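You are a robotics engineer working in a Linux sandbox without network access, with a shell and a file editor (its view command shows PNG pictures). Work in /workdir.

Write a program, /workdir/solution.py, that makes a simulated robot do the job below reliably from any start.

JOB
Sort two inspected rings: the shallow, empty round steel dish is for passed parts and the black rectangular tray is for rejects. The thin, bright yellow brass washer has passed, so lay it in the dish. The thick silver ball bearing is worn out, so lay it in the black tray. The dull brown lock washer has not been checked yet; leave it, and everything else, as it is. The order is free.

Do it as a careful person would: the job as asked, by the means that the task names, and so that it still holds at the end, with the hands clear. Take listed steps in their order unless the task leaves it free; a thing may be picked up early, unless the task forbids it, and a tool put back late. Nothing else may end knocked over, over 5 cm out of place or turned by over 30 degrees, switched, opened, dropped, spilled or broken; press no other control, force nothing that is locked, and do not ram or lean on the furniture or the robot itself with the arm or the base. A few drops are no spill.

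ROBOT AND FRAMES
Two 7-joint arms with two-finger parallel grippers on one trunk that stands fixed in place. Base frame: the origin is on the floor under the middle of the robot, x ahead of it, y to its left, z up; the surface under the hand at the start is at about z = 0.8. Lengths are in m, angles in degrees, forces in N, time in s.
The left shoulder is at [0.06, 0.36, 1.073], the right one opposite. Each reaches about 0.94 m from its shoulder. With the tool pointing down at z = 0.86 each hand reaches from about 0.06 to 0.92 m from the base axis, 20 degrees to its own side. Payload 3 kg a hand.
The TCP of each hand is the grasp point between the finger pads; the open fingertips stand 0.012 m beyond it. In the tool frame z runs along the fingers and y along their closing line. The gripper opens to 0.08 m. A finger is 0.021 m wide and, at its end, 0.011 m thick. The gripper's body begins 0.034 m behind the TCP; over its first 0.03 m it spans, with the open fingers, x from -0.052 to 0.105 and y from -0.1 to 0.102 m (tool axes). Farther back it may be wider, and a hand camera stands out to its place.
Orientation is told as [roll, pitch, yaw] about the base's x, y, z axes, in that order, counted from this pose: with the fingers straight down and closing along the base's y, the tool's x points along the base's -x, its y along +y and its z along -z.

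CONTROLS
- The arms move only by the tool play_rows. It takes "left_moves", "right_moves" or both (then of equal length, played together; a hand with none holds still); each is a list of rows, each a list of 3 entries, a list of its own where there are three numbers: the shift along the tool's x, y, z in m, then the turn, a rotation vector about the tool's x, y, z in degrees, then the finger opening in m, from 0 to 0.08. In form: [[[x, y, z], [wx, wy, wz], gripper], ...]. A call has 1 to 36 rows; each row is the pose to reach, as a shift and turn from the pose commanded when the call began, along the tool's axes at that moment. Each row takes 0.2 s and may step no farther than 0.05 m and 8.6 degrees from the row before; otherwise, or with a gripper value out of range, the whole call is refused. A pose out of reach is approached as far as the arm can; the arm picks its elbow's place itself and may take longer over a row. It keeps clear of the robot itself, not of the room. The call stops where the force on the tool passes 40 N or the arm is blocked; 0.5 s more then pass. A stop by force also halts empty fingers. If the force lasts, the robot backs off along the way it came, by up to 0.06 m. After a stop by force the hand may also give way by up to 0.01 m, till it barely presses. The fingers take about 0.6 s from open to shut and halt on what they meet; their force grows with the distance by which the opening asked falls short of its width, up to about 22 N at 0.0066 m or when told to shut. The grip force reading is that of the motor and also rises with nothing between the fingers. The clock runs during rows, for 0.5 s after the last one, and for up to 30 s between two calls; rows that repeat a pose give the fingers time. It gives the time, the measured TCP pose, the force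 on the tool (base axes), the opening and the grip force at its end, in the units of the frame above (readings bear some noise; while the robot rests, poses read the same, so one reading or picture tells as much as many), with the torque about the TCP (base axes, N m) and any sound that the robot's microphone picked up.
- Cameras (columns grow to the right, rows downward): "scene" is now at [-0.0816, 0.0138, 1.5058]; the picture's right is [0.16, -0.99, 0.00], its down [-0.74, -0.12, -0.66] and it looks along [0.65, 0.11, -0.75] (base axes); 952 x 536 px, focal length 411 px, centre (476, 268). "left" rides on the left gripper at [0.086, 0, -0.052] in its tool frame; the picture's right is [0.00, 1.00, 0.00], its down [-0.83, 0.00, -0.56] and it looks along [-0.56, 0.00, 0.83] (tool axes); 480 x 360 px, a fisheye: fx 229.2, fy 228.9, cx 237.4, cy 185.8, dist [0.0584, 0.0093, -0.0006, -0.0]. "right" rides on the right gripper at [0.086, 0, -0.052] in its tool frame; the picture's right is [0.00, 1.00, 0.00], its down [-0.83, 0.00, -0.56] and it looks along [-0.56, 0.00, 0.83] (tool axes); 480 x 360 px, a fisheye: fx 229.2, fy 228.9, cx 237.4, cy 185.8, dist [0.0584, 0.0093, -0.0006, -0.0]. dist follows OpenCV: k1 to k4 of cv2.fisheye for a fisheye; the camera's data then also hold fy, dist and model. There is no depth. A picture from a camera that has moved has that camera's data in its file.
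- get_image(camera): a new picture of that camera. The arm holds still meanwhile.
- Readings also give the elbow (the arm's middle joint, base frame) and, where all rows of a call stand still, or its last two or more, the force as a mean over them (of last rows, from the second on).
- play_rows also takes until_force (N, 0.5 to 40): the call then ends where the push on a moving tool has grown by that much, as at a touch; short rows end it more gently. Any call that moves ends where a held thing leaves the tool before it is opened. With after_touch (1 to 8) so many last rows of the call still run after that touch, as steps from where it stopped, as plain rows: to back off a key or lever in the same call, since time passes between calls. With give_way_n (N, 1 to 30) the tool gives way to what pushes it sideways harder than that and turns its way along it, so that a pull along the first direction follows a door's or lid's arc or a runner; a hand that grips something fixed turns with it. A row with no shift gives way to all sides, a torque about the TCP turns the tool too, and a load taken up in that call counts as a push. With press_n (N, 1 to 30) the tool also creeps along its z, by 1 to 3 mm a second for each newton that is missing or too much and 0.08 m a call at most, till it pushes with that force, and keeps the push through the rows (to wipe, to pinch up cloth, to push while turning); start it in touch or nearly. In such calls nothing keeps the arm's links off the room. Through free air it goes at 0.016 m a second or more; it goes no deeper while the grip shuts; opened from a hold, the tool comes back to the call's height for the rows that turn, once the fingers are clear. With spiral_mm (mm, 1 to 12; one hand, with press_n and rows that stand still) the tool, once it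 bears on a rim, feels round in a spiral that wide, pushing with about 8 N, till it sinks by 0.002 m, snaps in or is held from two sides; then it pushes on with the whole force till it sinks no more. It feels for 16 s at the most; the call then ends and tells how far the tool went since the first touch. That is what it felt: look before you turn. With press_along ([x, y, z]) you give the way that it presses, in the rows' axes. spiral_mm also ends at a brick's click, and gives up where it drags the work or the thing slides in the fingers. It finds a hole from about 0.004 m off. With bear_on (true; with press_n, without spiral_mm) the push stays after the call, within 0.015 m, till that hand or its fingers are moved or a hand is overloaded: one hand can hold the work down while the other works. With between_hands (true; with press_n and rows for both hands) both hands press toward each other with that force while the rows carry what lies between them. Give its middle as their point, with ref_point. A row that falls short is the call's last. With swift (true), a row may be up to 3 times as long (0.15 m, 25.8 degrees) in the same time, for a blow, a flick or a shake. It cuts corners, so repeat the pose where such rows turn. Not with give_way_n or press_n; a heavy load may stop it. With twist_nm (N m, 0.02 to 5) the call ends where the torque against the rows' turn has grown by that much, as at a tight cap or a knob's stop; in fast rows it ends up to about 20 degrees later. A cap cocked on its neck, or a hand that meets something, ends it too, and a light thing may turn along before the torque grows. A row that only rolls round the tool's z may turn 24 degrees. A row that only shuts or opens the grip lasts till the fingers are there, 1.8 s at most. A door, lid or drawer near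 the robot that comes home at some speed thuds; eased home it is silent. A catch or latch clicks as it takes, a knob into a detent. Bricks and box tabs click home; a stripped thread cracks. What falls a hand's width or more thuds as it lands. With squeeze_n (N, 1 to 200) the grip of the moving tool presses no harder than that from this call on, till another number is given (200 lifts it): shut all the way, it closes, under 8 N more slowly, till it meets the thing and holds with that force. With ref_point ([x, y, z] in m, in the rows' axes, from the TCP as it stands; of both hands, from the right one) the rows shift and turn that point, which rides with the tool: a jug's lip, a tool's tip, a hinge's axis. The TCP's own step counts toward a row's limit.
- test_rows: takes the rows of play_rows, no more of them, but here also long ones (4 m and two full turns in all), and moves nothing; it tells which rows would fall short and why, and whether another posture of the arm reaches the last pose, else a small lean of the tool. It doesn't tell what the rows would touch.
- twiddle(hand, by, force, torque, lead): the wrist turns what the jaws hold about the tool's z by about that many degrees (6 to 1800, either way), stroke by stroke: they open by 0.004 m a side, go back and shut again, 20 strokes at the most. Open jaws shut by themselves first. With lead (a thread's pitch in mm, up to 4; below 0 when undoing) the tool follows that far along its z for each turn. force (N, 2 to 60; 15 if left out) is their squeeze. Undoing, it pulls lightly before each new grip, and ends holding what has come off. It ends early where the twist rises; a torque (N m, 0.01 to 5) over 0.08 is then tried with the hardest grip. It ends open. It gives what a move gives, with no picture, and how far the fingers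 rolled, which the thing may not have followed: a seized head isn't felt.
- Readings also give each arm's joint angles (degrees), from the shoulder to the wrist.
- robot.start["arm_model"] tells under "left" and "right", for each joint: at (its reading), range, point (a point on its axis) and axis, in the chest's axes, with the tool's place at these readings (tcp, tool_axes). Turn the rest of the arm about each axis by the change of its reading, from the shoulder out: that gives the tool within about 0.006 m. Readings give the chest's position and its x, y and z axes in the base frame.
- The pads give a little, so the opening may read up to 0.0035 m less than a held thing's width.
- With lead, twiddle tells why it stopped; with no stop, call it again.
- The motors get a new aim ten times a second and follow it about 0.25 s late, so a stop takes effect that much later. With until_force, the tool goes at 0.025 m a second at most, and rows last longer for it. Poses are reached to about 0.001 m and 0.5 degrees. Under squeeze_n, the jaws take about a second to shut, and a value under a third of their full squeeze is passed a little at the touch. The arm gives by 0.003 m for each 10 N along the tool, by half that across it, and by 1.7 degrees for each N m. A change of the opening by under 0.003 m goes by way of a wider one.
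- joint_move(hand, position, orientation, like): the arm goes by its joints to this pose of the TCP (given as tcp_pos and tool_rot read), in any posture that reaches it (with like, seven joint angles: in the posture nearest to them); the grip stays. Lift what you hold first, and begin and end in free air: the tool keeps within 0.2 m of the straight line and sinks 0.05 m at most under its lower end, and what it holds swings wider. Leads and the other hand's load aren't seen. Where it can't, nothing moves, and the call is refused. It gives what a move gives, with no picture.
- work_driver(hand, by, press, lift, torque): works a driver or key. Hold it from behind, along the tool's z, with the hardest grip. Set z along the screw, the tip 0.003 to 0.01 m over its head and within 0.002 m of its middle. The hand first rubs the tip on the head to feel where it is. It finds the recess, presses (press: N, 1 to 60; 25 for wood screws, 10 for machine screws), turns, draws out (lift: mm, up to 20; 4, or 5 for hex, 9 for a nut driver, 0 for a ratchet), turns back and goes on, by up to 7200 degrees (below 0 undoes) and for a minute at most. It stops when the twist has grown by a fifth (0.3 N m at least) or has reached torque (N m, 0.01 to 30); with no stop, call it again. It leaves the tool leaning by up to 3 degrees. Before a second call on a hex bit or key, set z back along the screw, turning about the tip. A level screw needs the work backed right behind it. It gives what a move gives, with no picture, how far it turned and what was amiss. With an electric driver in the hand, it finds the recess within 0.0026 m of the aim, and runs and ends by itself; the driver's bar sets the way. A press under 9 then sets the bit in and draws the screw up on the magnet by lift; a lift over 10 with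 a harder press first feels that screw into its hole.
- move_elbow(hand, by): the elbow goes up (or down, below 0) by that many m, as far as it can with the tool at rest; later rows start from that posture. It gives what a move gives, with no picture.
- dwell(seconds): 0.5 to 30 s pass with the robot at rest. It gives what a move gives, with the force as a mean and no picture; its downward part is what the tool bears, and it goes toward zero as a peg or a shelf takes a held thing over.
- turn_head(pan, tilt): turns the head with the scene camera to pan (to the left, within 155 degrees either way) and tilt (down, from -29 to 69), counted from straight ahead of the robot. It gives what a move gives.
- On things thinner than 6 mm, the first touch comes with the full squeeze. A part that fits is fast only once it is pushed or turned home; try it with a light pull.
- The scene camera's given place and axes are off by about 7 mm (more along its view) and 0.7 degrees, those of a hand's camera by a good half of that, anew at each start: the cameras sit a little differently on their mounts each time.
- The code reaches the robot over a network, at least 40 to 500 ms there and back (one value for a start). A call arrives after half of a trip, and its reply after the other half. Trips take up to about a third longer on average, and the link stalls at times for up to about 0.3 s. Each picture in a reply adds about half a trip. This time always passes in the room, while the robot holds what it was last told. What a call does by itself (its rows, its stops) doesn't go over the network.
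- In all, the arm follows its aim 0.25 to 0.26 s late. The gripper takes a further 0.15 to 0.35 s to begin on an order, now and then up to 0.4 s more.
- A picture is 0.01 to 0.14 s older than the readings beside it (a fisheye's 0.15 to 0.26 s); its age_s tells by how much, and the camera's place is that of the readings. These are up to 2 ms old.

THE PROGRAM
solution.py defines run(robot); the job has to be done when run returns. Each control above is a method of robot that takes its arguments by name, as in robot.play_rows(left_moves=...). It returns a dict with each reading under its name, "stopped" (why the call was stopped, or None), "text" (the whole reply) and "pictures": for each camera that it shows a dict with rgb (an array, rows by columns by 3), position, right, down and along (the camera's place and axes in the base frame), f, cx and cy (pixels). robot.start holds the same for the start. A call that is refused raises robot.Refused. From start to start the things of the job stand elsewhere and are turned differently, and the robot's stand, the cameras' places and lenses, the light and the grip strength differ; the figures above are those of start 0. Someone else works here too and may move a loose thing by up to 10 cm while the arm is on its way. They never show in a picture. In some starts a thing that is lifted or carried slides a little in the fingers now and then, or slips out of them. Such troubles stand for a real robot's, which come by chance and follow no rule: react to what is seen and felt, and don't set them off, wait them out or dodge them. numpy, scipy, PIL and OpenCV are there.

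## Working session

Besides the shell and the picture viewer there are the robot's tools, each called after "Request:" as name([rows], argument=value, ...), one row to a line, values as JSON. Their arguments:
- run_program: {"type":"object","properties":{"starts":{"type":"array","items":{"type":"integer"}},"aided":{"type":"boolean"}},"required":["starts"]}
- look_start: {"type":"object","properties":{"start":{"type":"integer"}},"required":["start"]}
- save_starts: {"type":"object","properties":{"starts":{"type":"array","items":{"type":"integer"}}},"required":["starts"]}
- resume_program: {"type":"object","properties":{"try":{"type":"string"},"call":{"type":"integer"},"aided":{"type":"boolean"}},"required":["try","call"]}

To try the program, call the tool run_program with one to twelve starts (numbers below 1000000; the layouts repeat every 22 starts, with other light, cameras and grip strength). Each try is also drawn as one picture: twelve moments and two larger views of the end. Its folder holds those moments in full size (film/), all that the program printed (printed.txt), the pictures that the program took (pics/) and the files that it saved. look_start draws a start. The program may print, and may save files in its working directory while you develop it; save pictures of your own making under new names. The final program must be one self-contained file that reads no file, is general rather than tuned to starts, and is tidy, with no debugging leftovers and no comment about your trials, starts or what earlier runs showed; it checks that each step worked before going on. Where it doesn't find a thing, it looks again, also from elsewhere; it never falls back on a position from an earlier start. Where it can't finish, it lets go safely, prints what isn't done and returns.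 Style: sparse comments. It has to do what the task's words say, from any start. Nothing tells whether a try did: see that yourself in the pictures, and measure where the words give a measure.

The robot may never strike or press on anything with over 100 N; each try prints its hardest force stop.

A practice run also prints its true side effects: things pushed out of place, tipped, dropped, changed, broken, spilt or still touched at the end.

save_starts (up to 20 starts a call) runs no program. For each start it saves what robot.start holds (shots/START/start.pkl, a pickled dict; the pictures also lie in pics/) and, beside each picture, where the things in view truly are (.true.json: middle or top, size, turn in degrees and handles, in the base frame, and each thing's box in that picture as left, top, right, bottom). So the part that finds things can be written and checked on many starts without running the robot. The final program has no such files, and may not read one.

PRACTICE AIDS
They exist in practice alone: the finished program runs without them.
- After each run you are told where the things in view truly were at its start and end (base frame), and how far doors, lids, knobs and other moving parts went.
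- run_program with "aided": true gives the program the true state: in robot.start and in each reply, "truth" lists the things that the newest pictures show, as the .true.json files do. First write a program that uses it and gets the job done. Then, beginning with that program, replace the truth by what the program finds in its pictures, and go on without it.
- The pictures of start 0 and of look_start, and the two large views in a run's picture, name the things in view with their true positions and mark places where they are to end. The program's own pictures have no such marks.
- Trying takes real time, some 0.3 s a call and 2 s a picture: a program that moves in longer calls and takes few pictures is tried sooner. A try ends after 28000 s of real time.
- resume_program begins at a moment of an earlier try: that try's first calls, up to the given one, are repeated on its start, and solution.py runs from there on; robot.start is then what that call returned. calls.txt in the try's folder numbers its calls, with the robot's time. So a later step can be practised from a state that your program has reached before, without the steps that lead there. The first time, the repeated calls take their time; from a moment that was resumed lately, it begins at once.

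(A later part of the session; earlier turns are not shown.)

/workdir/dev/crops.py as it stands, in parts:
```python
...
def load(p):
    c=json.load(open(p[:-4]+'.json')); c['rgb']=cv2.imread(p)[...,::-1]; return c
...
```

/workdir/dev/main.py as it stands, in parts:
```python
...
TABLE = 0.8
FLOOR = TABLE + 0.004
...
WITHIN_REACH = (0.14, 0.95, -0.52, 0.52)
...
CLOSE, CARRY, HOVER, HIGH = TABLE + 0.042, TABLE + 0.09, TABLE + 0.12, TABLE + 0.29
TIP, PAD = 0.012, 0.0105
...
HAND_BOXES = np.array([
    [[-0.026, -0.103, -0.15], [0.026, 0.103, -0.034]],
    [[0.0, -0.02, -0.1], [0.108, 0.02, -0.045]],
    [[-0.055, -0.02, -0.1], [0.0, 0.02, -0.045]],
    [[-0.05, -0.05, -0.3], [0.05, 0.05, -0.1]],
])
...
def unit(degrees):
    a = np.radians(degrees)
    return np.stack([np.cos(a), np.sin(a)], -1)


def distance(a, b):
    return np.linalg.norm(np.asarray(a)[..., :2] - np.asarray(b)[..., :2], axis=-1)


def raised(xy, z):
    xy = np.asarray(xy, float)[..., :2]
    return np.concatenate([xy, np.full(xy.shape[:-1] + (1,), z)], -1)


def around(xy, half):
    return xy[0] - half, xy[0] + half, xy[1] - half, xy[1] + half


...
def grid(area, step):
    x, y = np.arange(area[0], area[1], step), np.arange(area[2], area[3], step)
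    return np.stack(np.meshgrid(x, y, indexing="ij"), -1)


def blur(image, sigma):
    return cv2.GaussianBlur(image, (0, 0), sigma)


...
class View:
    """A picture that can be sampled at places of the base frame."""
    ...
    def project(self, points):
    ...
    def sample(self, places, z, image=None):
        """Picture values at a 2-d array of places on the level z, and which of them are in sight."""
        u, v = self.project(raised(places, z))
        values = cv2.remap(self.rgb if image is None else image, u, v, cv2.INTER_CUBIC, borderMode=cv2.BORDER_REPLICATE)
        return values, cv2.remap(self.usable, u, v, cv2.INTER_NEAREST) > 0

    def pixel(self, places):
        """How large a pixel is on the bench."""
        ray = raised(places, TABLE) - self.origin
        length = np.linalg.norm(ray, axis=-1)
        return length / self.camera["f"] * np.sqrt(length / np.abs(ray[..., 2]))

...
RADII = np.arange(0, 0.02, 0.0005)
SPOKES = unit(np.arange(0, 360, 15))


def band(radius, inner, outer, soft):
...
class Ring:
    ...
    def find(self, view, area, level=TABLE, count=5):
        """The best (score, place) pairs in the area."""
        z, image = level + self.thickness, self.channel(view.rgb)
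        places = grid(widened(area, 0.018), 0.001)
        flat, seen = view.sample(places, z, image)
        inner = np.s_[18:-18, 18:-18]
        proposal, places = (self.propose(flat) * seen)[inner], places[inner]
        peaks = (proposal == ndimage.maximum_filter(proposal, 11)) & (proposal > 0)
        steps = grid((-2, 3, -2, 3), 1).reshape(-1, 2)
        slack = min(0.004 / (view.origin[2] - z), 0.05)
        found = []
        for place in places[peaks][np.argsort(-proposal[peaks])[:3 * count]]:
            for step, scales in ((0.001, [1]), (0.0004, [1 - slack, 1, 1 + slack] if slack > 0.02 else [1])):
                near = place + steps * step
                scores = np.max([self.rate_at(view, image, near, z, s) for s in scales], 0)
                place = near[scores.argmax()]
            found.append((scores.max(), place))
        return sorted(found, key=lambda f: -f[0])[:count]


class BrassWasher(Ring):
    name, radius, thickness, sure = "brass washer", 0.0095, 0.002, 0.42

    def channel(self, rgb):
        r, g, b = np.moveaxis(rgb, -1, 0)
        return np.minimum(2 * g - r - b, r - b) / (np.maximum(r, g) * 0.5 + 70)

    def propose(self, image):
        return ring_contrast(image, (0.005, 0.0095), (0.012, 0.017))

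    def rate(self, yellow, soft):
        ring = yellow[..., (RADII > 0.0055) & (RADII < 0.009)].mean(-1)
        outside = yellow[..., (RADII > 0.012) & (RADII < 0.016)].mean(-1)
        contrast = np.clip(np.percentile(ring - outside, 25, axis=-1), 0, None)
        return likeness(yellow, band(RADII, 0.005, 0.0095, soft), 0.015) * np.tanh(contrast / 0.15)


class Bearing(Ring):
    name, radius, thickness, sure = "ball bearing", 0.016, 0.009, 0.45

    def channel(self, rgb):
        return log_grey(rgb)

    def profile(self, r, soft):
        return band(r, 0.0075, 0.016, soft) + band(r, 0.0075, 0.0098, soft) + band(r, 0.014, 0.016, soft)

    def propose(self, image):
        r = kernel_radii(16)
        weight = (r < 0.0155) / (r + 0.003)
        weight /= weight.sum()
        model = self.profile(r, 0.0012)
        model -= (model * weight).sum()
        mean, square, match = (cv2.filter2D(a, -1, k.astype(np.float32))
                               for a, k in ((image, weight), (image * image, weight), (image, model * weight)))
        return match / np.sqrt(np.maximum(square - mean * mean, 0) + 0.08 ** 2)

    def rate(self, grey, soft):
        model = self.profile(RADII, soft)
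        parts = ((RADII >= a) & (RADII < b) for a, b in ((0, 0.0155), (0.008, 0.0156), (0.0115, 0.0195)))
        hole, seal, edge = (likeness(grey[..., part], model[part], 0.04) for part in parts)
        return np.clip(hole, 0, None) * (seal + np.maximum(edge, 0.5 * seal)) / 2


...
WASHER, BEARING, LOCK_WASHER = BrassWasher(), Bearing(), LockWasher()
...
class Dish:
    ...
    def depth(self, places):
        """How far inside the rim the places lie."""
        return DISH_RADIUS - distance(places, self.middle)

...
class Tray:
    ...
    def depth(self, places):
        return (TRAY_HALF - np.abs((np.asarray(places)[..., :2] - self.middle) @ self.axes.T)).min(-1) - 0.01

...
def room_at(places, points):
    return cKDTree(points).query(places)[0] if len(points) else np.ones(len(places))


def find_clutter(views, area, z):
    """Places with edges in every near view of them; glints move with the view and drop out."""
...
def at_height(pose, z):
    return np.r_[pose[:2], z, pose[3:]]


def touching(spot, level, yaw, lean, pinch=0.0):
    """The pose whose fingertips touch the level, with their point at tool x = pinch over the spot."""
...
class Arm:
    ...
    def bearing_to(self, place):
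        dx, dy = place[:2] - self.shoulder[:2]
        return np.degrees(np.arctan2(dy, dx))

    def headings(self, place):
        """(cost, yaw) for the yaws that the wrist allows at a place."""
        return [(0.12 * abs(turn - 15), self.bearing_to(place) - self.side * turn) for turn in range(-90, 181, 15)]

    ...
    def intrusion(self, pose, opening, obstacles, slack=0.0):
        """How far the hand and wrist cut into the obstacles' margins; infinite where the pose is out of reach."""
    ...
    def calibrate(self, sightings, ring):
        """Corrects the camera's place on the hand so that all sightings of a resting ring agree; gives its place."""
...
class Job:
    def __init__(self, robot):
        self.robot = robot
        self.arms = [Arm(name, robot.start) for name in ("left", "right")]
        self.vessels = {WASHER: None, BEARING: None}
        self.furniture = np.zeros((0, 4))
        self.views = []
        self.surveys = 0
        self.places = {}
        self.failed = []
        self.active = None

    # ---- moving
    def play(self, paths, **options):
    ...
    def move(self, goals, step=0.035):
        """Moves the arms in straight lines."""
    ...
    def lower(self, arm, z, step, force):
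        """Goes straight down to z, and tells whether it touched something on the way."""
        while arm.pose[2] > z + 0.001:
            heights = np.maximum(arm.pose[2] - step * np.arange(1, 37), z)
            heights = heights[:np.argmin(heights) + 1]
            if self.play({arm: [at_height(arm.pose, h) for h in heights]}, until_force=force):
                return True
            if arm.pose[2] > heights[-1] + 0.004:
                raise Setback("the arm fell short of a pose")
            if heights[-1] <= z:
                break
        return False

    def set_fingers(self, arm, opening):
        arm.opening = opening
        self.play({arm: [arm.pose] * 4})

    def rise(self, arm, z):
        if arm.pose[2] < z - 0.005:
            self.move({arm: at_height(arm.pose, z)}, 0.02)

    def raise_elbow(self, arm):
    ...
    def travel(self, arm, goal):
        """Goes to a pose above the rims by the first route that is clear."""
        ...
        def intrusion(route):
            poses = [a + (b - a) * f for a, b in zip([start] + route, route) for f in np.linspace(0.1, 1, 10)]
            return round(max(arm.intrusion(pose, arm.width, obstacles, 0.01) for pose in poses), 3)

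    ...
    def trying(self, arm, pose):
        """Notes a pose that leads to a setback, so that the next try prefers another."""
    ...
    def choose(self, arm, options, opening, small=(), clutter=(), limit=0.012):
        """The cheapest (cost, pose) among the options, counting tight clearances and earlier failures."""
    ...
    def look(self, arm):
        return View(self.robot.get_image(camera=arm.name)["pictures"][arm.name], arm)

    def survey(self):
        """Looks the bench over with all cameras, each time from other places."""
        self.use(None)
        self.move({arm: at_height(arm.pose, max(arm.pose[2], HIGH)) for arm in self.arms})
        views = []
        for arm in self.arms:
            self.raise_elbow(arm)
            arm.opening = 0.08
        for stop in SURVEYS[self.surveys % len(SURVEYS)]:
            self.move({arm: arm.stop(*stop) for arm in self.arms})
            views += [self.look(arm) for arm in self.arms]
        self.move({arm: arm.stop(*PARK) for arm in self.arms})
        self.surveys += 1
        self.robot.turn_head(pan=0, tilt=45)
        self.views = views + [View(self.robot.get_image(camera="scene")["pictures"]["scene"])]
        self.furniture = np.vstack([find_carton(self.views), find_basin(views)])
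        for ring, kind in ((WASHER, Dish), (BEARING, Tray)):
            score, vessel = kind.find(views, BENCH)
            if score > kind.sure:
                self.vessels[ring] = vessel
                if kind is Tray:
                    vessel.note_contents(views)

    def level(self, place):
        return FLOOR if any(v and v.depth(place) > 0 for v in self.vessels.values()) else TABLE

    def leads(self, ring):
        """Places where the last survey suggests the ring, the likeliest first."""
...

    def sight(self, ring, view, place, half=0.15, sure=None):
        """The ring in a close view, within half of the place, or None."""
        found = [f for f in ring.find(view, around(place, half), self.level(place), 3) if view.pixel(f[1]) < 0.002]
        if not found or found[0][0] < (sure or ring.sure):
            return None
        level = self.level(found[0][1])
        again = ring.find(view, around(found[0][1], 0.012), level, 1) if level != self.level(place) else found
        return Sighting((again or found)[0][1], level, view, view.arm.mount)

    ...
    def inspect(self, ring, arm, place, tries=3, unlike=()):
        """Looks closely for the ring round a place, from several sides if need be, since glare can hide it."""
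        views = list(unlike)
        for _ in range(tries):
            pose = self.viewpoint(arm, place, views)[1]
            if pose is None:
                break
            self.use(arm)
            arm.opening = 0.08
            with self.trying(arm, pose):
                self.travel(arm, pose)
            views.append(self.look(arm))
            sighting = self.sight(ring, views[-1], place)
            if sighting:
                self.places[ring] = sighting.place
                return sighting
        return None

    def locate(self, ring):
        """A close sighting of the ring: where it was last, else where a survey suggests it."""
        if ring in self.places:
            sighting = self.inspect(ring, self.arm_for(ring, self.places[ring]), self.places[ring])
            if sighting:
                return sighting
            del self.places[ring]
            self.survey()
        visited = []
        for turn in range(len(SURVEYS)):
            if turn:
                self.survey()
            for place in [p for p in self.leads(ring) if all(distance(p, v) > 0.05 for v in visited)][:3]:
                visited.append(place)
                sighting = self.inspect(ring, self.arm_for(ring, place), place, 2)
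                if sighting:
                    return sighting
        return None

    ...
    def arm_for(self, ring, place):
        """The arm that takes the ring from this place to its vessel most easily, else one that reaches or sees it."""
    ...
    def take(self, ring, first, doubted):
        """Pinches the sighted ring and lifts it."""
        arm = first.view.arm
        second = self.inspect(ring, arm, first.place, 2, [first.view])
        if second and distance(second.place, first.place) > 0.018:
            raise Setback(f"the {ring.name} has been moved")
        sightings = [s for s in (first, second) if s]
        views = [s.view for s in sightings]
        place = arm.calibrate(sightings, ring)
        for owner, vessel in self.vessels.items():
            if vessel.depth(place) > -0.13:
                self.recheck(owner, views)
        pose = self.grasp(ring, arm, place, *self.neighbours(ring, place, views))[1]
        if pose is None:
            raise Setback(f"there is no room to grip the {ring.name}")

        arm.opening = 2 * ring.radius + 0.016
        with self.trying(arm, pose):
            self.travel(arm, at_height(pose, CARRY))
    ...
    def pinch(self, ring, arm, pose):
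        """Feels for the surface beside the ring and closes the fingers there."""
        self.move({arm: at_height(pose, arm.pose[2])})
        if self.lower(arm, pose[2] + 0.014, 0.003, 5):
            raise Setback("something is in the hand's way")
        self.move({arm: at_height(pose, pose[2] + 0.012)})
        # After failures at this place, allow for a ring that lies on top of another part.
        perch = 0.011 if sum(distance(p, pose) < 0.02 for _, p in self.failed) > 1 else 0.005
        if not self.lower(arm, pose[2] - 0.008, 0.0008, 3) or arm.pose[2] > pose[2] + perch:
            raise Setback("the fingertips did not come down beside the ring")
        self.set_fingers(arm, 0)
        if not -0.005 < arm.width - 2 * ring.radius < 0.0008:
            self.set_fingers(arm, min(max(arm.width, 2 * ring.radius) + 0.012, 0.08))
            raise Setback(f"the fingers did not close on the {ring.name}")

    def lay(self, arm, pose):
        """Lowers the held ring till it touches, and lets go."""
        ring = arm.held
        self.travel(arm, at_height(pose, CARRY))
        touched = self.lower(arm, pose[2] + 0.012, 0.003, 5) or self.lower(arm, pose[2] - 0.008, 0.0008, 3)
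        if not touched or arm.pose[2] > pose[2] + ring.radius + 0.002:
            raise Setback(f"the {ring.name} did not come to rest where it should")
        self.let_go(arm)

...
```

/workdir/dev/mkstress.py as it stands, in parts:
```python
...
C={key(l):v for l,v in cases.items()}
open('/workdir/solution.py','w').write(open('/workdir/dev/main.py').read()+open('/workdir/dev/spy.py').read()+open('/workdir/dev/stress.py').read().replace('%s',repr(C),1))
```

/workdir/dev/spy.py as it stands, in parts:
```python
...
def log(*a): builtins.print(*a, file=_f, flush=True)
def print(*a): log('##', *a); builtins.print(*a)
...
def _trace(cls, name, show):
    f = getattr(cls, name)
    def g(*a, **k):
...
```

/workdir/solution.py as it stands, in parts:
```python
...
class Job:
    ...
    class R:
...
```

```bash
cd /workdir && python - <<'E'
p='dev/main.py'
s=open(p).read()
def rep(a,b):
    global s
    assert s.count(a)==1,a
    s=s.replace(a,b)
rep("""SPOKES = unit(np.arange(0, 360, 15))
""","""SPOKES = unit(np.arange(0, 360, 15))
HEADINGS = np.arange(0, 180, 15)
""")
rep("""        return sorted(found, key=lambda f: -f[0])[:count]

""","""        return sorted(found, key=lambda f: -f[0])[:count]

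    def rate_upright(self, view, places, level):
        \"\"\"For each place and heading of its axis, how well edges follow the standing ring, and how much that tells.\"\"\"
        gy, gx = np.gradient(blur(self.channel(view.rgb), 0.9))
        field = (gx + 1j * gy) ** 2 / (gx ** 2 + gy ** 2 + self.edge ** 2)
        seen = view.sample(places, level + self.radius)[1] & (view.pixel(places) < 0.0022)
        busy = seen & (view.sample(places, level + self.radius, blur(np.abs(field), 4))[0] > 0.2)
        sight = view.origin - raised(places, level + self.radius)
        sight /= np.linalg.norm(sight, axis=-1, keepdims=True)
        facing = sight[..., :2] @ unit(HEADINGS).T

        # Picture points are complex numbers here, and a step in space moves them by steps @ shifts.
        middles = raised(places[busy], level + self.radius)
        u, v = view.project(middles[:, None] + np.eye(4, 3) * 0.01)
        origins = u[:, 3:] + 1j * v[:, 3:]
        shifts = (u[:, :3] + 1j * v[:, :3] - origins) / 0.01
        fits = np.zeros(facing.shape, np.float32)
        for i, heading in enumerate(HEADINGS):
            outward = np.c_[np.outer(SPOKES[:, 0], unit(heading + 90)), SPOKES[:, 1]]
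            spokes = shifts @ outward.T
            tangents = np.roll(spokes, len(SPOKES) // 4, 1)
            front = (shifts[:, :2] @ unit(heading) * np.sign(facing[busy, i]))[:, None] * self.thickness / 2
            rims = ((self.radius, front, 1), (self.bore, front, 0.7), (self.radius, -front, sight[busy] @ outward.T > 0))
            total = length = 0
            for radius, face, visible in rims:
                at = origins + face + spokes * radius
                edges = field[np.clip(np.rint(at.imag).astype(int), 0, len(field) - 1),
                              np.clip(np.rint(at.real).astype(int), 0, field.shape[1] - 1)]
                total = total - ((edges * tangents.conj() ** 2).real / np.abs(tangents) * visible).sum(1)
                length = length + (np.abs(tangents) * visible).sum(1)
            fits[busy, i] = total / length
        return fits, (np.abs(facing) + 0.1) * seen[..., None]

    def find_upright(self, views, area, level=TABLE):
        \"\"\"The best (score, place, heading of its axis) for the ring standing on its edge.\"\"\"
        places = grid(area, 0.002)
        total, weight = 0, 0.3
        for view in views:
            fits, telling = self.rate_upright(view, places, level)
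            total = total + (fits + 3 * ndimage.maximum_filter(fits, (5, 5, 1))) / 4 * telling
            weight = weight + telling
        scores = total / weight
        best = np.unravel_index(scores.argmax(), scores.shape)
        return scores[best], places[best[:2]], HEADINGS[best[2]]

""")
rep("""    name, radius, thickness, sure = "brass washer", 0.0095, 0.002, 0.42
""","""    name, radius, bore, thickness = "brass washer", 0.0095, 0.005, 0.002
    sure, sure_upright, edge = 0.42, 0.3, 0.03
""")
rep("""    name, radius, thickness, sure = "ball bearing", 0.016, 0.009, 0.45
""","""    name, radius, bore, thickness = "ball bearing", 0.016, 0.0075, 0.009
    sure, sure_upright, edge = 0.45, 0.3, 0.05
""")
open(p,'w').write(s)
E
cat > dev/t_up.py <<'E'
import sys, glob, json, cv2, time, numpy as np
sys.path.insert(0,'/workdir/dev')
import main as M
from scipy.spatial.transform import Rotation
np.set_printoptions(precision=3,suppress=True)
CAM=np.array([[0,1,0],[-0.829,0,-0.559],[-0.559,0,0.829]])
class A:
    mount=np.zeros(3); width=0.08
    def read(s,c):
        ax=np.array([c['right'],c['down'],c['along']]).T@CAM
        u,_,vt=np.linalg.svd(ax); ax=u@vt
        pos=np.array(c['position'])-ax@[0.086,0,-0.052]
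        s.name='x'; s.pose=np.zeros(6)
        M.Arm.read(s,{'x_tool_rot':Rotation.from_matrix(ax@M.DOWN).as_euler('xyz',degrees=True),'x_tcp_pos':pos,'x_width':0.08,'x_joint angles':[0]*7}); return s
def view(d,n):
    p=glob.glob('%s/pics/%03d_*.png'%(d,n))[0]
    c=json.load(open(p[:-4]+'.json')); c['rgb']=cv2.imread(p)[...,::-1]
    return M.View(c,A().read(c))
def test(d,ns,ring,area):
    t=time.time(); r=ring.find_upright([view(d,n) for n in ns],area); print(d[-3:],ns,ring.name,'%.2f'%r[0],r[1],r[2],'%.1fs'%(time.time()-t))
if __name__=='__main__':
    a,b='runs/014_start223','runs/014_start227'
    P=M.around((0.6,-0.15),0.15)
    for ns in ([79,81,84],[79,81],[81,84],[79,84]): test(a,ns,M.BEARING,P)
    test(a,[79,81,84],M.WASHER,P)
    for ns in ([90,91,94,95,97,98],[119,120,123,124,126,127],[151,152,154,155]): test(a,ns,M.BEARING,M.WITHIN_REACH)
    for ns in ([104,106],[108,111],[133,135],[137,139],[144,146],[161,165],[173,175],[180,182]):
        v=view(a,ns[0]); test(a,ns,M.BEARING,M.around(v.pose,0.15))
    for ns in ([74,77,79],[74,77],[77,79],[99,101],[103,106]): test(b,ns,M.WASHER,P)
    test(b,[56,59],M.WASHER,P); test(b,[74,77,79],M.BEARING,P)
    for ns in ([84,85,88,89,91,92],[116,117,120,121,123,124],[131,132,134,135],[3,5,7,8]): test(b,ns,M.WASHER,M.WITHIN_REACH)
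E
python dev/t_up.py
```

```text
223 [79, 81, 84] ball bearing 0.28 [ 0.59  -0.164] 30 1.3s
223 [79, 81] ball bearing 0.33 [ 0.59  -0.164] 30 0.9s
223 [81, 84] ball bearing 0.28 [ 0.592 -0.166] 30 0.6s
223 [79, 84] ball bearing 0.23 [ 0.58  -0.172] 30 0.6s
223 [79, 81, 84] brass washer 0.09 [ 0.684 -0.122] 150 0.2s
223 [90, 91, 94, 95, 97, 98] ball bearing 0.42 [0.396 0.286] 0 4.6s
223 [119, 120, 123, 124, 126, 127] ball bearing 0.42 [ 0.39  -0.168] 0 4.3s
223 [151, 152, 154, 155] ball bearing 0.36 [0.714 0.21 ] 75 3.3s
223 [104, 106] ball bearing 0.34 [0.799 0.28 ] 135 0.9s
223 [108, 111] ball bearing 0.41 [0.792 0.222] 30 1.1s
223 [133, 135] ball bearing 0.27 [0.745 0.149] 90 1.1s
223 [137, 139] ball bearing 0.31 [0.784 0.231] 75 1.0s
223 [144, 146] ball bearing 0.27 [ 0.838 -0.037] 135 1.3s
223 [161, 165] ball bearing 0.34 [ 0.877 -0.24 ] 75 1.1s
223 [173, 175] ball bearing 0.20 [ 0.768 -0.512] 60 0.7s
223 [180, 182] ball bearing 0.36 [0.8   0.281] 135 0.9s
227 [74, 77, 79] brass washer 0.47 [ 0.614 -0.092] 90 0.2s
227 [74, 77] brass washer 0.35 [ 0.616 -0.092] 90 0.1s
227 [77, 79] brass washer 0.44 [ 0.614 -0.092] 90 0.1s
227 [99, 101] brass washer 0.35 [ 0.616 -0.092] 90 0.1s
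227 [103, 106] brass washer 0.30 [ 0.616 -0.094] 90 0.1s
227 [56, 59] brass washer 0.22 [ 0.618 -0.096] 75 0.1s
227 [74, 77, 79] ball bearing 0.25 [ 0.686 -0.19 ] 60 1.2s
227 [84, 85, 88, 89, 91, 92] brass washer 0.40 [ 0.618 -0.092] 75 1.5s
227 [116, 117, 120, 121, 123, 124] brass washer 0.35 [0.476 0.456] 105 1.4s
227 [131, 132, 134, 135] brass washer 0.34 [ 0.61  -0.096] 90 0.9s
227 [3, 5, 7, 8] brass washer 0.36 [ 0.374 -0.018] 120 1.0s
```

```bash
cd /workdir && python - <<'E'
import glob,re,numpy as np
for ring,key in (('ball bearing','TRUE worn ball bearing ['),('brass washer','TRUE brass washer [')):
    out=[]
    for f in sorted(glob.glob('runs/*/out.txt')):
        L=open(f).read().splitlines()
        for i,l in enumerate(L):
            if 'slipped' in l and ring in l:
                hand=[x for x in L[:i] if re.match(r'  \d+ t\d',x)][-1]
                h=np.array(eval(re.search(r'\[.*?\]',hand)[0]))
                j=next((k for k in range(i,len(L)) if ' pic ' in L[k]),len(L))
                t=[x for x in L[:j+1] if key in x]
                if not t: continue
                p=np.array(eval(re.findall(r'\[.*?\]',t[-1])[1]))
                out.append('%d/%d'%(1e3*np.linalg.norm(p[:2]-h[:2]),1e3*(p[2]-0.8)))
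    print(ring,len(out),' '.join(out))
E
```

```text
ball bearing 8 60/4 86/4 53/4 17/4 69/4 94/4 181/4 3/4
brass washer 13 40/5 47/1 0/3 0/3 84/1 74/1 40/1 3/5 10/5 4/1 14/1 102/1 0/1
```

```bash
cd /workdir && python - <<'E'
p='dev/main.py'
s=open(p).read()
a=s.index("    def rate_upright("); b=s.index("class BrassWasher")
s=s[:a]+'''    def rate_upright(self, view, places, level):
        """For each place and heading of its axis, how well edges follow the standing ring, and how much that tells."""
        gy, gx = np.gradient(blur(self.channel(view.rgb), 0.9))
        field = (gx + 1j * gy) ** 2 / (gx ** 2 + gy ** 2 + self.edge ** 2)
        middles = raised(places, level + self.radius)
        energy, seen = view.sample(places, level + self.radius, blur(np.abs(field), 4))
        seen &= view.pixel(places) < 0.0022
        busy = seen & (energy > 0.2)
        sight = view.origin - middles
        sight /= np.linalg.norm(sight, axis=-1, keepdims=True)
        facing = sight[..., :2] @ unit(HEADINGS).T

        # Picture points are complex numbers here; shifts tells how they move with x, y and z.
        u, v = view.project(middles[busy][:, None] + np.eye(4, 3) * 0.01)
        origins = u[:, 3:] + 1j * v[:, 3:]
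        shifts = (u[:, :3] + 1j * v[:, :3] - origins) / 0.01

        def edges(points):
            rows, cols = np.rint([points.imag, points.real]).astype(int)
            return field[rows.clip(0, field.shape[0] - 1), cols.clip(0, field.shape[1] - 1)]

        scale = np.sqrt((np.abs(shifts) ** 2).sum(1, keepdims=True) / 2)
        crowding = np.abs(edges(origins + scale * (self.radius + 0.008) * (SPOKES @ [1, 1j]))).mean(1)
        fits = np.zeros(facing.shape, np.float32)
        for i, heading in enumerate(HEADINGS):
            outward = np.c_[np.outer(SPOKES[:, 0], unit(heading + 90)), SPOKES[:, 1]]
            spokes = shifts @ outward.T
            tangents = np.roll(spokes, len(SPOKES) // 4, 1)
            front = (shifts[:, :2] @ unit(heading) * np.sign(facing[busy, i]))[:, None] * self.thickness / 2
            rims = (self.radius, front, 1), (self.bore, front, 0.7), (self.radius, -front, sight[busy] @ outward.T > 0)
            total = length = 0
            for radius, face, visible in rims:
                along = -(edges(origins + face + spokes * radius) * tangents.conj() ** 2).real / np.abs(tangents)
                total, length = total + (along * visible).sum(1), length + (np.abs(tangents) * visible).sum(1)
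            fits[busy, i] = total / length - CROWD * crowding
        return fits, (np.abs(facing) + TELL) * seen[..., None]

    def find_upright(self, views, area, level=TABLE, count=6):
        """The best (score, place, heading of its axis) for the ring standing on its edge."""
        places = grid(area, 0.002)
        total, weight = 0, 0.3
        for view in views:
            fits, telling = self.rate_upright(view, places, level)
            total = total + ndimage.maximum_filter(fits, (SLACK, SLACK, 1)) * telling
            weight = weight + telling
        scores = blur((total / weight).astype(np.float32), 1)
        best = scores.max(-1)
        peaks = (best == ndimage.maximum_filter(best, 15)) & (best > 0)
        found = zip(best[peaks], places[peaks], HEADINGS[scores[peaks].argmax(-1)])
        return sorted(found, key=lambda f: -f[0])[:count]


'''+s[b:]
s=s.replace("HEADINGS = np.arange(0, 180, 15)\n","HEADINGS = np.arange(0, 180, 15)\nCROWD, TELL, SLACK = 0.5, 0.3, 5\n")
open(p,'w').write(s)
E
cat > dev/t_up2.py <<'E'
from t_up import *
from multiprocessing import Pool
a,b='runs/014_start223','runs/014_start227'
TB,TW=np.array([0.584,-0.165]),np.array([0.615,-0.097])
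P=M.around((0.6,-0.15),0.15)
cases=[(a,ns,'B',P) for ns in ([79,81,84],[79,81],[81,84],[79,84])]
cases+=[(a,ns,'B',M.WITHIN_REACH) for ns in ([90,91,94,95,97,98],[119,120,123,124,126,127],[151,152,154,155],[199,200,202,203,205,206])]
cases+=[(b,[74,77,79],'W',P)]+[(b,ns,'W',M.WITHIN_REACH) for ns in ([84,85,88,89,91,92],[116,117,120,121,123,124],[131,132,134,135])]
def one(x):
    (d,ns,r,area),par=x
    M.CROWD,M.TELL,M.SLACK,e=par
    ring,T=(M.BEARING,TB) if r=='B' else (M.WASHER,TW)
    M.BEARING.edge=e
    f=ring.find_upright([view(d,n) for n in ns],area,count=60)
    k=[i for i,q in enumerate(f) if M.distance(q[1],T)<0.012]
    o=[q for q in f if M.distance(q[1],T)>0.02]
    return '%s/%2d#%s'%('%2d'%(100*f[k[0]][0]) if k else '--',100*o[0][0] if o else 0,k[0] if k else '-')
if __name__=='__main__':
    with Pool(4) as p:
        for par in [(0,0.3,5,0.05),(0.5,0.3,5,0.05),(1,0.3,5,0.05),(0.5,1,5,0.05),(0.5,0.3,5,0.03),(1,0.3,5,0.08),(1,1,7,0.05)]:
            print(par,' '.join(p.map(one,[(c,par) for c in cases])),flush=True)
E
nproc; cd dev && OMP_NUM_THREADS=1 python t_up2.py
```

```text
2multiprocessing.pool.RemoteTraceback: 
"""
Traceback (most recent call last):
  File "/workdir/dev/t_up2.py", line 14, in one
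    f=ring.find_upright([view(d,n) for n in ns],area,count=60)
                         ~~~~^^^^^
  File "/workdir/dev/t_up.py", line 16, in view
    p=glob.glob('%s/pics/%03d_*.png'%(d,n))[0]
      ~~~~~~~~~~~~~~~~~~~~~~~~~~~~~~~~~~~~~^^^
IndexError: list index out of range
"""

The above exception was the direct cause of the following exception:

Traceback (most recent call last):
  File "/workdir/dev/t_up2.py", line 21, in <module>
    print(par,' '.join(p.map(one,[(c,par) for c in cases])),flush=True)
                       ~~~~~^^^^^^^^^^^^^^^^^^^^^^^^^^^^^^
IndexError: list index out of range
```

```bash
cd /workdir && sed -i 's/Pool(4)/Pool(2)/' dev/t_up2.py && OMP_NUM_THREADS=1 python dev/t_up2.py
```

```text
(0, 0.3, 5, 0.05) 33/19#0 39/25#0 30/21#0 29/20#0 39/52#23 23/51#44 22/52#49 38/54#27 50/12#0 42/43#1 33/43#3 38/23#0
(0.5, 0.3, 5, 0.05) 25/ 7#0 30/16#0 22/11#0 22/10#0 31/44#17 --/40#- 17/38#33 31/44#16 48/10#0 41/39#0 32/40#2 36/19#0
(1, 0.3, 5, 0.05) 17/ 4#0 21/ 9#0 15/ 7#0 15/ 4#0 23/37#17 --/34#- 11/33#39 24/36#13 46/ 9#0 40/35#0 31/36#1 35/15#0
(0.5, 1, 5, 0.05) 28/11#0 34/23#0 24/12#0 27/11#0 38/54#25 --/54#- 22/53#34 38/54#24 50/13#0 45/52#3 44/55#1 40/29#0
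(0.5, 0.3, 5, 0.03) 23/ 7#0 28/18#0 20/ 8#0 19/11#0 28/44#27 --/41#- --/37#- 27/44#32 48/10#0 41/39#0 32/40#2 36/19#0
(1, 0.3, 5, 0.08) 19/ 5#0 24/ 8#0 17/ 7#0 18/ 8#0 27/37#9 --/32#- 14/32#18 28/35#9 46/ 9#0 40/35#0 31/36#1 35/15#0
(1, 1, 7, 0.05) 21/ 6#0 26/13#0 17/ 9#0 20/ 5#0 31/49#17 --/43#- 15/45#37 31/47#19 50/11#0 44/47#3 43/51#1 43/24#0
```

```bash
cd /workdir && cat > dev/t_up3.py <<'E'
from t_up import *
a,b='runs/014_start223','runs/014_start227'
TB,TW=np.array([0.584,-0.165]),np.array([0.615,-0.097])
M.CROWD,M.TELL,M.SLACK=0.8,0.3,5; M.BEARING.edge=0.07
for d,first,ring,T,sets in ((a,[3,4,7,8],M.BEARING,TB,([90,91,94,95,97,98],[119,120,123,124,126,127],[151,152,154,155],[199,200,202,203,205,206])),(b,[3,5,7,8],M.WASHER,TW,([84,85,88,89,91,92],[116,117,120,121,123,124],[131,132,134,135]))):
    t=time.time()
    sc=M.find_clutter([view(d,n) for n in first],M.WITHIN_REACH,0.805); sc=sc[M.distance(sc,T)>0.03]
    print('scenery',len(sc),time.time()-t)
    for ns in sets:
        vs=[view(d,n) for n in ns]
        f=ring.find_upright(vs,M.WITHIN_REACH,count=200)
        cl=M.find_clutter(vs,M.WITHIN_REACH,0.8+ring.radius)
        P=np.array([q[1] for q in f]); r=M.room_at(P,sc); c=M.room_at(P,cl)
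        print(ns[0],'top',[(int(100*q[0]),int(1e3*q[1][0]),int(1e3*q[1][1])) for q in f[:3]])
        for name,keep in (('new',r>0.012),('solid',c<0.006),('both',(r>0.012)&(c<0.006))):
            g=[q for q,k in zip(f,keep) if k]
            k=[i for i,q in enumerate(g) if M.distance(q[1],T)<0.015]
            print('   ',name,'rank',k[:1],[(int(100*q[0]),int(1e3*q[1][0]),int(1e3*q[1][1])) for q in g[:4]])
E
python dev/t_up3.py
```

```text
scenery 35853 0.5082237720489502
90 top [(39, 636, 216), (36, 390, 200), (35, 384, -243)]
    new rank [0] [(28, 582, -171), (24, 270, 266), (18, 334, 158), (16, 830, 34)]
    solid rank [11] [(39, 636, 216), (36, 390, 200), (35, 384, -243), (34, 394, 284)]
    both rank [0] [(28, 582, -171), (24, 270, 266), (18, 334, 158), (15, 326, 230)]
119 top [(35, 388, -163), (35, 388, -31), (32, 732, 382)]
    new rank [14] [(28, 736, -508), (25, 344, -191), (24, 344, -171), (19, 246, 184)]
    solid rank [56] [(35, 388, -163), (35, 388, -31), (32, 732, 382), (32, 652, 382)]
    both rank [13] [(28, 736, -508), (25, 344, -191), (24, 344, -171), (19, 246, 184)]
151 top [(34, 640, 218), (32, 712, 210), (31, 624, 148)]
    new rank [3] [(29, 328, -105), (19, 208, -147), (17, 218, 112), (15, 582, -171)]
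    solid rank [19] [(34, 640, 218), (32, 712, 210), (31, 624, 148), (30, 648, 148)]
    both rank [0] [(15, 582, -171), (8, 212, 178), (3, 434, -329), (1, 774, 80)]
199 top [(38, 390, 208), (36, 638, 216), (36, 384, -249)]
    new rank [0] [(29, 584, -173), (24, 272, 270), (18, 334, 160), (17, 324, -339)]
    solid rank [7] [(38, 390, 208), (36, 638, 216), (36, 384, -249), (36, 394, 292)]
    both rank [0] [(29, 584, -173), (24, 272, 270), (18, 334, 160), (17, 324, -339)]
scenery 42635 0.38545703887939453
84 top [(40, 618, -91), (37, 438, 452), (34, 356, 454)]
    new rank [0] [(40, 618, -91), (20, 470, 518), (13, 450, 488), (10, 352, 518)]
    solid rank [0] [(40, 618, -91), (37, 438, 452), (34, 356, 454), (34, 306, 478)]
    both rank [0] [(40, 618, -91)]
116 top [(37, 504, 488), (31, 480, 456), (31, 620, -97)]
    new rank [0] [(31, 620, -97), (24, 460, 516), (11, 354, 518), (10, 454, 492)]
    solid rank [0] [(31, 620, -97), (21, 296, -203), (15, 286, -401), (13, 376, 446)]
    both rank [0] [(31, 620, -97)]
131 top [(36, 614, -91), (17, 504, 450), (15, 762, 154)]
    new rank [0] [(36, 614, -91)]
    solid rank [0] [(36, 614, -91), (15, 762, 154), (13, 760, 180), (9, 768, -129)]
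    both rank [0] [(36, 614, -91)]
```

```bash
cd /workdir && python - <<'E'
p='dev/main.py'
s=open(p).read()
def rep(a,b):
    global s
    assert s.count(a)==1,a
    s=s.replace(a,b)
rep("CROWD, TELL, SLACK = 0.5, 0.3, 5\n","")
rep("CROWD * crowding","0.8 * crowding"); rep("+ TELL)","+ 0.3)"); rep("(SLACK, SLACK, 1)","(5, 5, 1)")
rep("sure, sure_upright, edge = 0.42, 0.3, 0.03","sure, sure_upright, edge = 0.42, 0.22, 0.03")
rep("sure, sure_upright, edge = 0.45, 0.3, 0.05","sure, sure_upright, edge = 0.45, 0.14, 0.07")
rep('''    def find_upright(self, views, area, level=TABLE, count=6):
        """The best (score, place, heading of its axis) for the ring standing on its edge."""
''','''    def find_upright(self, views, area, level):
        """Each (score, place, heading of its axis) where the ring seems to stand on its edge, the best first."""
''')
rep("(best == ndimage.maximum_filter(best, 15)) & (best > 0)","(best == ndimage.maximum_filter(best, 15)) & (best > self.sure_upright)")
rep('''        return sorted(found, key=lambda f: -f[0])[:count]


class Brass''','''        return sorted(found, key=lambda f: -f[0])


class Brass''')
rep('''        self.views = []
''','''        self.scenery = np.zeros((0, 2))
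        self.views = []
        self.close_views = []
''')
rep('''        self.failed = []
''','''        self.failed = []
        self.pushed = []
''')
rep('''        """Goes straight down to z, and tells whether it touched something on the way."""
''','''        """Goes straight down to z; gives the reason for the stop if it touched something on the way."""
''')
rep('''            if self.play({arm: [at_height(arm.pose, h) for h in heights]}, until_force=force):
                return True
''','''            stopped = self.play({arm: [at_height(arm.pose, h) for h in heights]}, until_force=force)
            if stopped:
                return stopped
''')
rep('''            if heights[-1] <= z:
                break
        return False
''','''            if heights[-1] <= z:
                break
        return ""

    def touch_down(self, arm, z):
        """Creeps onto a surface near the height z. A hard stop may leave the hand off it, so it then feels again."""
        for _ in range(3):
            stopped = self.lower(arm, z - 0.008, 0.0004, 3)
            if "limit" not in stopped:
                break
        return stopped
''')
rep("if not self.lower(arm, pose[2] - 0.008, 0.0008, 3) or arm.pose[2] > pose[2] + perch:","if not self.touch_down(arm, pose[2]) or arm.pose[2] > pose[2] + perch:")
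rep("or self.lower(arm, pose[2] - 0.008, 0.0008, 3)\n","or self.touch_down(arm, pose[2])\n")
rep('''        self.surveys += 1
''','''        if not self.surveys:
            self.scenery = find_clutter(views, WITHIN_REACH, FLOOR)
        self.surveys += 1
''')
rep('''    def sight(self, ring, view''','''    def standing(self, ring, views, area, level=TABLE):
        """(place, heading of its axis) where the ring seems to stand on its edge and nothing was seen at first."""
        found = ring.find_upright(views, area, level)
        rooms = room_at(np.reshape([place for _, place, _ in found], (-1, 2)), self.scenery)
        return [(place, heading) for (_, place, heading), room in zip(found, rooms)
                if room > 0.01 and sum(distance(place, p) < 0.02 for p in self.pushed) < 2]

    def sight(self, ring, view''')
rep('''        views = list(unlike)
''','''        views = self.close_views = list(unlike)
''')
rep('''    def locate(self, ring):
''','''    def examine(self, ring, place, tries):
        """A close sighting of the ring round a place; if it stands on its edge there, it is tipped over first."""
        arm = self.arm_for(ring, place)
        sighting = self.inspect(ring, arm, place, tries)
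        for _ in range(2):
            if sighting or len(self.close_views) < 2:
                break
            found = self.standing(ring, self.close_views, around(place, 0.15), self.level(place))
            if not found:
                break
            place, heading = found[0]
            self.tip_over(ring, arm, place, heading)
            sighting = self.inspect(ring, arm, place)
        return sighting

    def locate(self, ring):
''')
rep('''            sighting = self.inspect(ring, self.arm_for(ring, self.places[ring]), self.places[ring])
''','''            sighting = self.examine(ring, self.places[ring], 3)
''')
rep('''            for place in [p for p in self.leads(ring) if all(distance(p, v) > 0.05 for v in visited)][:3]:
                visited.append(place)
                sighting = self.inspect(ring, self.arm_for(ring, place), place, 2)
                if sighting:
                    return sighting
''','''            for leads in (self.leads, self.standing_leads):
                for place in [p for p in leads(ring) if all(distance(p, v) > 0.05 for v in visited)][:3]:
                    visited.append(place)
                    sighting = self.examine(ring, place, 2)
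                    if sighting:
                        return sighting
''')
rep('''    def sight(self, ring, view''','''    def standing_leads(self, ring):
        return [place for place, _ in self.standing(ring, self.views[:-1], WITHIN_REACH)]

    def sight(self, ring, view''')
rep('''        place = arm.calibrate(sightings, ring)
        for owner''','''        place = arm.calibrate(sightings, ring)
        self.scenery = self.scenery[distance(self.scenery, place) > 0.03]
        for owner''')
rep('''    def lay(self, arm, pose):
''','''    def tip_over(self, ring, arm, place, heading):
        """Nudges the top of a standing ring along its axis with the shut fingers, so that it falls flat."""
        self.pushed.append(place)
        out, obstacles, options = unit(arm.bearing_to(place)), self.obstacles(), []
        run_up, stroke = PAD + ring.thickness / 2 + 0.012, ring.thickness / 2 + 0.03
        for (cost, yaw), way, tilt in product(arm.headings(place), unit([heading, heading + 180]), (0, 12, 24)):
            if abs((yaw - heading + 45) % 90 - 45) < 8:
                pose = touching(place - way * run_up, self.level(place) + 1.5 * ring.radius, yaw, tilt * out)
                cost += 25000 * arm.intrusion(pose + np.r_[way * stroke, 0, 0, 0, 0], 0, obstacles)
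                cost += 500 * max(0.06 - room_at([place + way * 0.03], obstacles[:, :2])[0], 0)
                options.append((cost + tilt - 8 * way[0], pose))
        pose = self.choose(arm, options, 0, limit=0.005)[1]
        if pose is None:
            return
        print(f"Tipping over what looks like the {ring.name} on its edge.")
        way = max(unit([heading, heading + 180]), key=lambda way: way @ (place - pose[:2]))
        arm.opening = 0
        with self.trying(arm, pose):
            self.travel(arm, at_height(pose, CARRY))
            if not self.lower(arm, pose[2], 0.003, 4):
                steps = np.linspace(0, stroke, 16)[1:]
                self.play({arm: [pose + np.r_[way * step, 0, 0, 0, 0] for step in steps]}, until_force=4)
        self.rise(arm, HOVER)

    def lay(self, arm, pose):
''')
open(p,'w').write(s)
print([ (i+1,len(l)) for i,l in enumerate(s.splitlines()) if len(l)>120])
E
cat > dev/stage_up.py <<'E'

# ======================= staging of standing rings (dev only)
_trace(Job, 'standing', lambda a, r: r[:3])
for _R in (WASHER, BEARING):
    def _wrap(R, f):
        def g(*a):
            r = f(*a); log('   > upright', R.name, [(round(float(q[0]), 2), q[1], int(q[2])) for q in r[:4]]); return r
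        R.find_upright = g
    _wrap(_R, _R.find_upright)
def _t(ring): return SPY.known['brass washer' if ring is WASHER else 'worn ball bearing']
def stand_bearing(job, rng):
    s = job.locate(BEARING); arm = s.view.arm
    for attempt in range(4):
        try:
            job.rise(arm, HOVER); job.look(arm)
            c = np.array(_t(BEARING)['centre']); log('STAGE bearing', c, _t(BEARING).get('tilt'))
            if c[2] > 0.812: return
            job.scenery = job.scenery[distance(job.scenery, c) > 0.03]
            best = []
            for cost, yaw in arm.headings(c):
                p1 = touching(c[:2], TABLE, yaw, -44 * unit(yaw), -0.008)
                for k in range(6):
                    spot = c[:2] + rng.uniform(-0.07, 0.07, 2); spot[0] = max(spot[0], c[0])
                    if min(v.depth(spot) for v in job.vessels.values()) > -0.05 or max(v.depth(spot) for v in job.vessels.values()) > -0.06: continue
                    p2 = touching(spot, TABLE + 0.008, yaw, 26 * unit(yaw))
                    HB = HAND_BOXES.copy()
                    i1 = arm.intrusion(at_height(p1, p1[2] + 0.012), 0.048, job.obstacles()); i2 = arm.intrusion(at_height(p2, p2[2] + 0.006), 0.04, job.obstacles())
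                    best.append((cost * 0.3 + 1e4 * (i1 + i2) + rng.uniform(0, 6), p1, p2, yaw))
            cost, p1, p2, yaw = min(best, key=lambda b: b[0]); log('STAGE cost', cost)
            arm.opening = 0.05
            job.travel(arm, at_height(p1, HOVER)); job.move({arm: at_height(p1, p1[2] + 0.015)}, 0.015)
            job.lower(arm, p1[2] - 0.008, 0.0008, 3); job.set_fingers(arm, 0); arm.held = BEARING
            job.rise(arm, HOVER); job.move({arm: at_height(p2, HOVER)}); job.move({arm: at_height(p2, p2[2] + 0.02)}, 0.015)
            job.lower(arm, p2[2] - 0.012, 0.0008, 3)
            log('STAGE touched', _t(BEARING)['centre'], _t(BEARING).get('tilt'))
            p = arm.pose.copy()
            job.play({arm: [p + np.r_[unit(yaw) * 0.0065 * f * SIGN, -0.0012, 0, 0, 0] for f in np.linspace(0, 1, 8)]}, squeeze_n=8)
            log('STAGE dragged', _t(BEARING)['centre'], _t(BEARING).get('tilt'))
            arm.held = None; arm.opening = 0.07; job.play({arm: [arm.pose] * 4}, squeeze_n=200)
            job.places[BEARING] = arm.pose[:2] + rng.uniform(-0.07, 0.07, 2)
            job.rise(arm, HOVER); job.move({arm: np.r_[arm.pose[:4], 0, 0]})
        except Setback as e: log('STAGE setback', e); arm.held = None
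SIGN = -1
def stand_washer(job, rng):
    s = job.locate(WASHER); arm = s.view.arm
    for attempt in range(22):
        try:
            if attempt % 6 == 0: job.rise(arm, CARRY); job.look(arm)
            c = np.array(_t(WASHER)['centre'])
            job.scenery = job.scenery[distance(job.scenery, c) > 0.03]
            if c[2] > 0.806: break
            pose = touching(c[:2], TABLE, arm.pose[3], np.zeros(2)); arm.opening = 0.04
            if arm.pose[2] > pose[2] + 0.01: job.move({arm: at_height(pose, arm.pose[2])})
            job.move({arm: at_height(pose, pose[2] + 0.005)}, 0.015)
            job.move({arm: at_height(pose, pose[2] + rng.uniform(0.0014, 0.002))}, 0.015)
            job.set_fingers(arm, 0); job.set_fingers(arm, 0.04)
        except Setback as e: log('STAGE setback', e)
    log('STAGE washer', attempt, _t(WASHER)['centre'], _t(WASHER).get('tilt'))
    job.places[WASHER] = c[:2]; job.rise(arm, HOVER)
_sort = Job.sort; _staged = set()
def _sort2(job, ring):
    if ring not in _staged:
        _staged.add(ring); rng = np.random.default_rng(int(1e4 * abs(job.robot.start['left_tcp_pos'][0])))
        (stand_washer if ring is WASHER else stand_bearing)(job, rng)
        if rng.random() < 0.4: log('STAGE forget'); job.places[ring] = job.places[ring] * [1, 0] + [0, 0.3 if job.places[ring][1] < 0 else -0.25]
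        log('STAGE over')
    return _sort(job, ring)
Job.sort = _sort2
E
cat dev/main.py dev/spy.py dev/stage_up.py > solution.py; python -c "import ast;ast.parse(open('solution.py').read())"
```

```text
[]
```

Request:
run_program(starts=[229,221], aided=true)

```text
start 229: the program ran to its end; ended at 569 s after 246 calls; force stops 0; side effects: none; picture: runs/020_start229/film.png
truly, at the start (base frame, m): brass washer middle [0.435, -0.089, 0.801], turned 174.0 degrees; soak dish top [0.864, -0.118, 0.804], turned -135.0 degrees; worn ball bearing middle [0.646, -0.102, 0.804], turned -86.0 degrees; drain tray top [0.74, 0.217, 0.804], turned -90.0 degrees; long flange bolt middle [0.628, 0.166, 0.808], turned 6.0 degrees; long flange bolt middle [0.709, 0.156, 0.808], turned -9.0 degrees; drain tray middle [0.74, 0.217, 0.825], turned -90.0 degrees; long flange bolt middle [0.691, 0.286, 0.808], turned -66.0 degrees; front sprocket middle [0.785, 0.174, 0.807], turned -88.0 degrees; long flange bolt middle [0.793, 0.228, 0.808], turned 41.0 degrees; lock washer middle [0.75, 0.0, 0.801], turned -90.0 degrees; worn ball bearing inner race middle [0.646, -0.102, 0.804], turned to 0.0 degrees (shut 0.0, open 360.0); rusty nut middle [0.869, 0.168, 0.81], turned -88.0 degrees; foil seal middle [0.822, 0.409, 0.801]; cardboard scrap middle [0.718, -0.385, 0.802]
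truly, at the end (base frame, m): soak dish top [0.864, -0.118, 0.804], turned -135.0 degrees; worn ball bearing middle [0.754, 0.282, 0.808], turned -119.0 degrees; drain tray top [0.74, 0.217, 0.804], turned -90.0 degrees; shop rag middle [0.508, 0.558, 0.801]; bronze bush middle [0.54, 0.8, 0.837], slid to 0.0 (shut 0.0, open 0.012); sprocket hub middle [0.54, 0.8, 0.82], turned -90.0 degrees
truly, parts that move: worn ball bearing inner race turns from 0 (shut) to 360 (open) degrees: 0 at the start, 0 to 0 on the way, 0 at the end; left carton flap turns from 0 (shut) to 190 (open) degrees: -0 at the start, -0 to -0 on the way, -0 at the end; bronze bush slides from 0 (shut) to 12 (open) mm: 0 at the start, 0 to 0 on the way, 0 at the end; right carton flap turns from 0 (shut) to 190 (open) degrees: -0 at the start, -0 to -0 on the way, -0 at the end
Done: the brass washer lies in the steel dish and the ball bearing in the black tray.

start 221: the program ran to its end; ended at 510 s after 214 calls; force stops 0; side effects: none; picture: runs/020_start221/film.png
truly, at the start (base frame, m): brass washer middle [0.552, -0.056, 0.801], turned 25.0 degrees; soak dish top [0.831, -0.107, 0.804], turned 162.0 degrees; worn ball bearing middle [0.465, -0.085, 0.804], turned 163.0 degrees; drain tray top [0.74, 0.267, 0.804], turned -90.0 degrees; long flange bolt middle [0.628, 0.216, 0.808], turned 6.0 degrees; cardboard scrap middle [0.718, -0.335, 0.802]; worn ball bearing inner race middle [0.465, -0.085, 0.804], turned to 0.0 degrees (shut 0.0, open 360.0); long flange bolt middle [0.709, 0.206, 0.808], turned -9.0 degrees; long flange bolt middle [0.691, 0.336, 0.808], turned -66.0 degrees; drain tray middle [0.74, 0.267, 0.825], turned -90.0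 degrees; front sprocket middle [0.785, 0.224, 0.807], turned -88.0 degrees; long flange bolt middle [0.793, 0.278, 0.808], turned 41.0 degrees; lock washer middle [0.75, 0.05, 0.801], turned -90.0 degrees; clean steel dish middle [0.831, -0.107, 0.818], turned 162.0 degrees; left carton flap middle [0.958, -0.337, 1.017], turned to -0.0 degrees (shut 0.0, open 190.0); right carton flap middle [0.919, -0.487, 1.017], turned to -0.0 degrees (shut 0.0, open 190.0)
truly, at the end (base frame, m): brass washer middle [0.829, -0.105, 0.805], turned 45.0 degrees; soak dish top [0.83, -0.107, 0.804], turned 162.0 degrees; worn ball bearing middle [0.691, 0.262, 0.808], turned 167.0 degrees; drain tray top [0.74, 0.267, 0.804], turned -90.0 degrees; shop rag middle [0.508, 0.608, 0.801]; bronze bush middle [0.54, 0.85, 0.837], slid to 0.0 (shut 0.0, open 0.012); sprocket hub middle [0.54, 0.85, 0.82], turned -90.0 degrees
truly, parts that move: worn ball bearing inner race turns from 0 (shut) to 360 (open) degrees: 0 at the start, 0 to 0 on the way, -0 at the end; left carton flap turns from 0 (shut) to 190 (open) degrees: -0 at the start, -0 to -0 on the way, -0 at the end; right carton flap turns from 0 (shut) to 190 (open) degrees: -0 at the start, -0 to -0 on the way, -0 at the end; bronze bush slides from 0 (shut) to 12 (open) mm: 0 at the start, 0 to 0 on the way, 0 at the end
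Tipping over what looks like the ball bearing on its edge.
Done: the brass washer lies in the steel dish and the ball bearing in the black tray.
```

```bash
cd /workdir && for d in runs/020_start*; do echo == $d; grep -a "STAGE\|upright\|standing\|##\|limit" $d/out.txt | cut -c1-200; done
```

```text
== runs/020_start221
STAGE washer 21 [0.547, -0.051, 0.801] 0
STAGE over
STAGE bearing [ 0.465 -0.085  0.804] 0
STAGE cost 1.2330191145963254
STAGE touched [0.465, -0.074, 0.816] 70
STAGE dragged [0.465, -0.067, 0.816] 70
STAGE bearing [ 0.465 -0.072  0.804] 0
STAGE cost 0.7000700070000498
STAGE touched [0.511, -0.01, 0.817] 70
STAGE dragged [0.507, -0.005, 0.817] 74
STAGE bearing [0.51  0.002 0.816] 90
STAGE over
   > upright ball bearing [(0.26, array([0.5137, 0.0021]), 120), (0.24, array([0.6317, 0.1421]), 90), (0.19, array([0.6257, 0.2101]), 105)]
   > standing [(array([0.5137, 0.0021]), np.int64(120))] 1.2s
## Tipping over what looks like the ball bearing on its edge.
## Done: the brass washer lies in the steel dish and the ball bearing in the black tray.
== runs/020_start229
STAGE washer 21 [0.484, -0.039, 0.808] 129
STAGE over
STAGE bearing [ 0.646 -0.102  0.804] 0
STAGE cost 4.156040035699549
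STAGE touched [0.642, -0.107, 0.816] 70
STAGE dragged [0.648, -0.102, 0.816] 70
STAGE bearing [ 0.644 -0.104  0.804] 0
STAGE cost 3.392526810969739
STAGE touched [0.641, -0.158, 0.817] 70
STAGE dragged [0.646, -0.153, 0.816] 70
STAGE bearing [ 0.633 -0.161  0.804] 0
STAGE cost 7.543972415178375
STAGE touched [0.636, -0.121, 0.816] 70
STAGE dragged [0.642, -0.119, 0.816] 71
STAGE bearing [ 0.63  -0.129  0.804] 0
STAGE cost 3.782240527905496
STAGE touched [0.664, -0.077, 0.817] 70
STAGE dragged [0.668, -0.071, 0.817] 70
STAGE forget
STAGE over
   > upright ball bearing [(0.25, array([0.692, 0.278]), 30), (0.17, array([0.774, 0.33 ]), 90), (0.17, array([0.802, 0.332]), 90)]
   > standing [] 0.9s
## Done: the brass washer lies in the steel dish and the ball bearing in the black tray.
```

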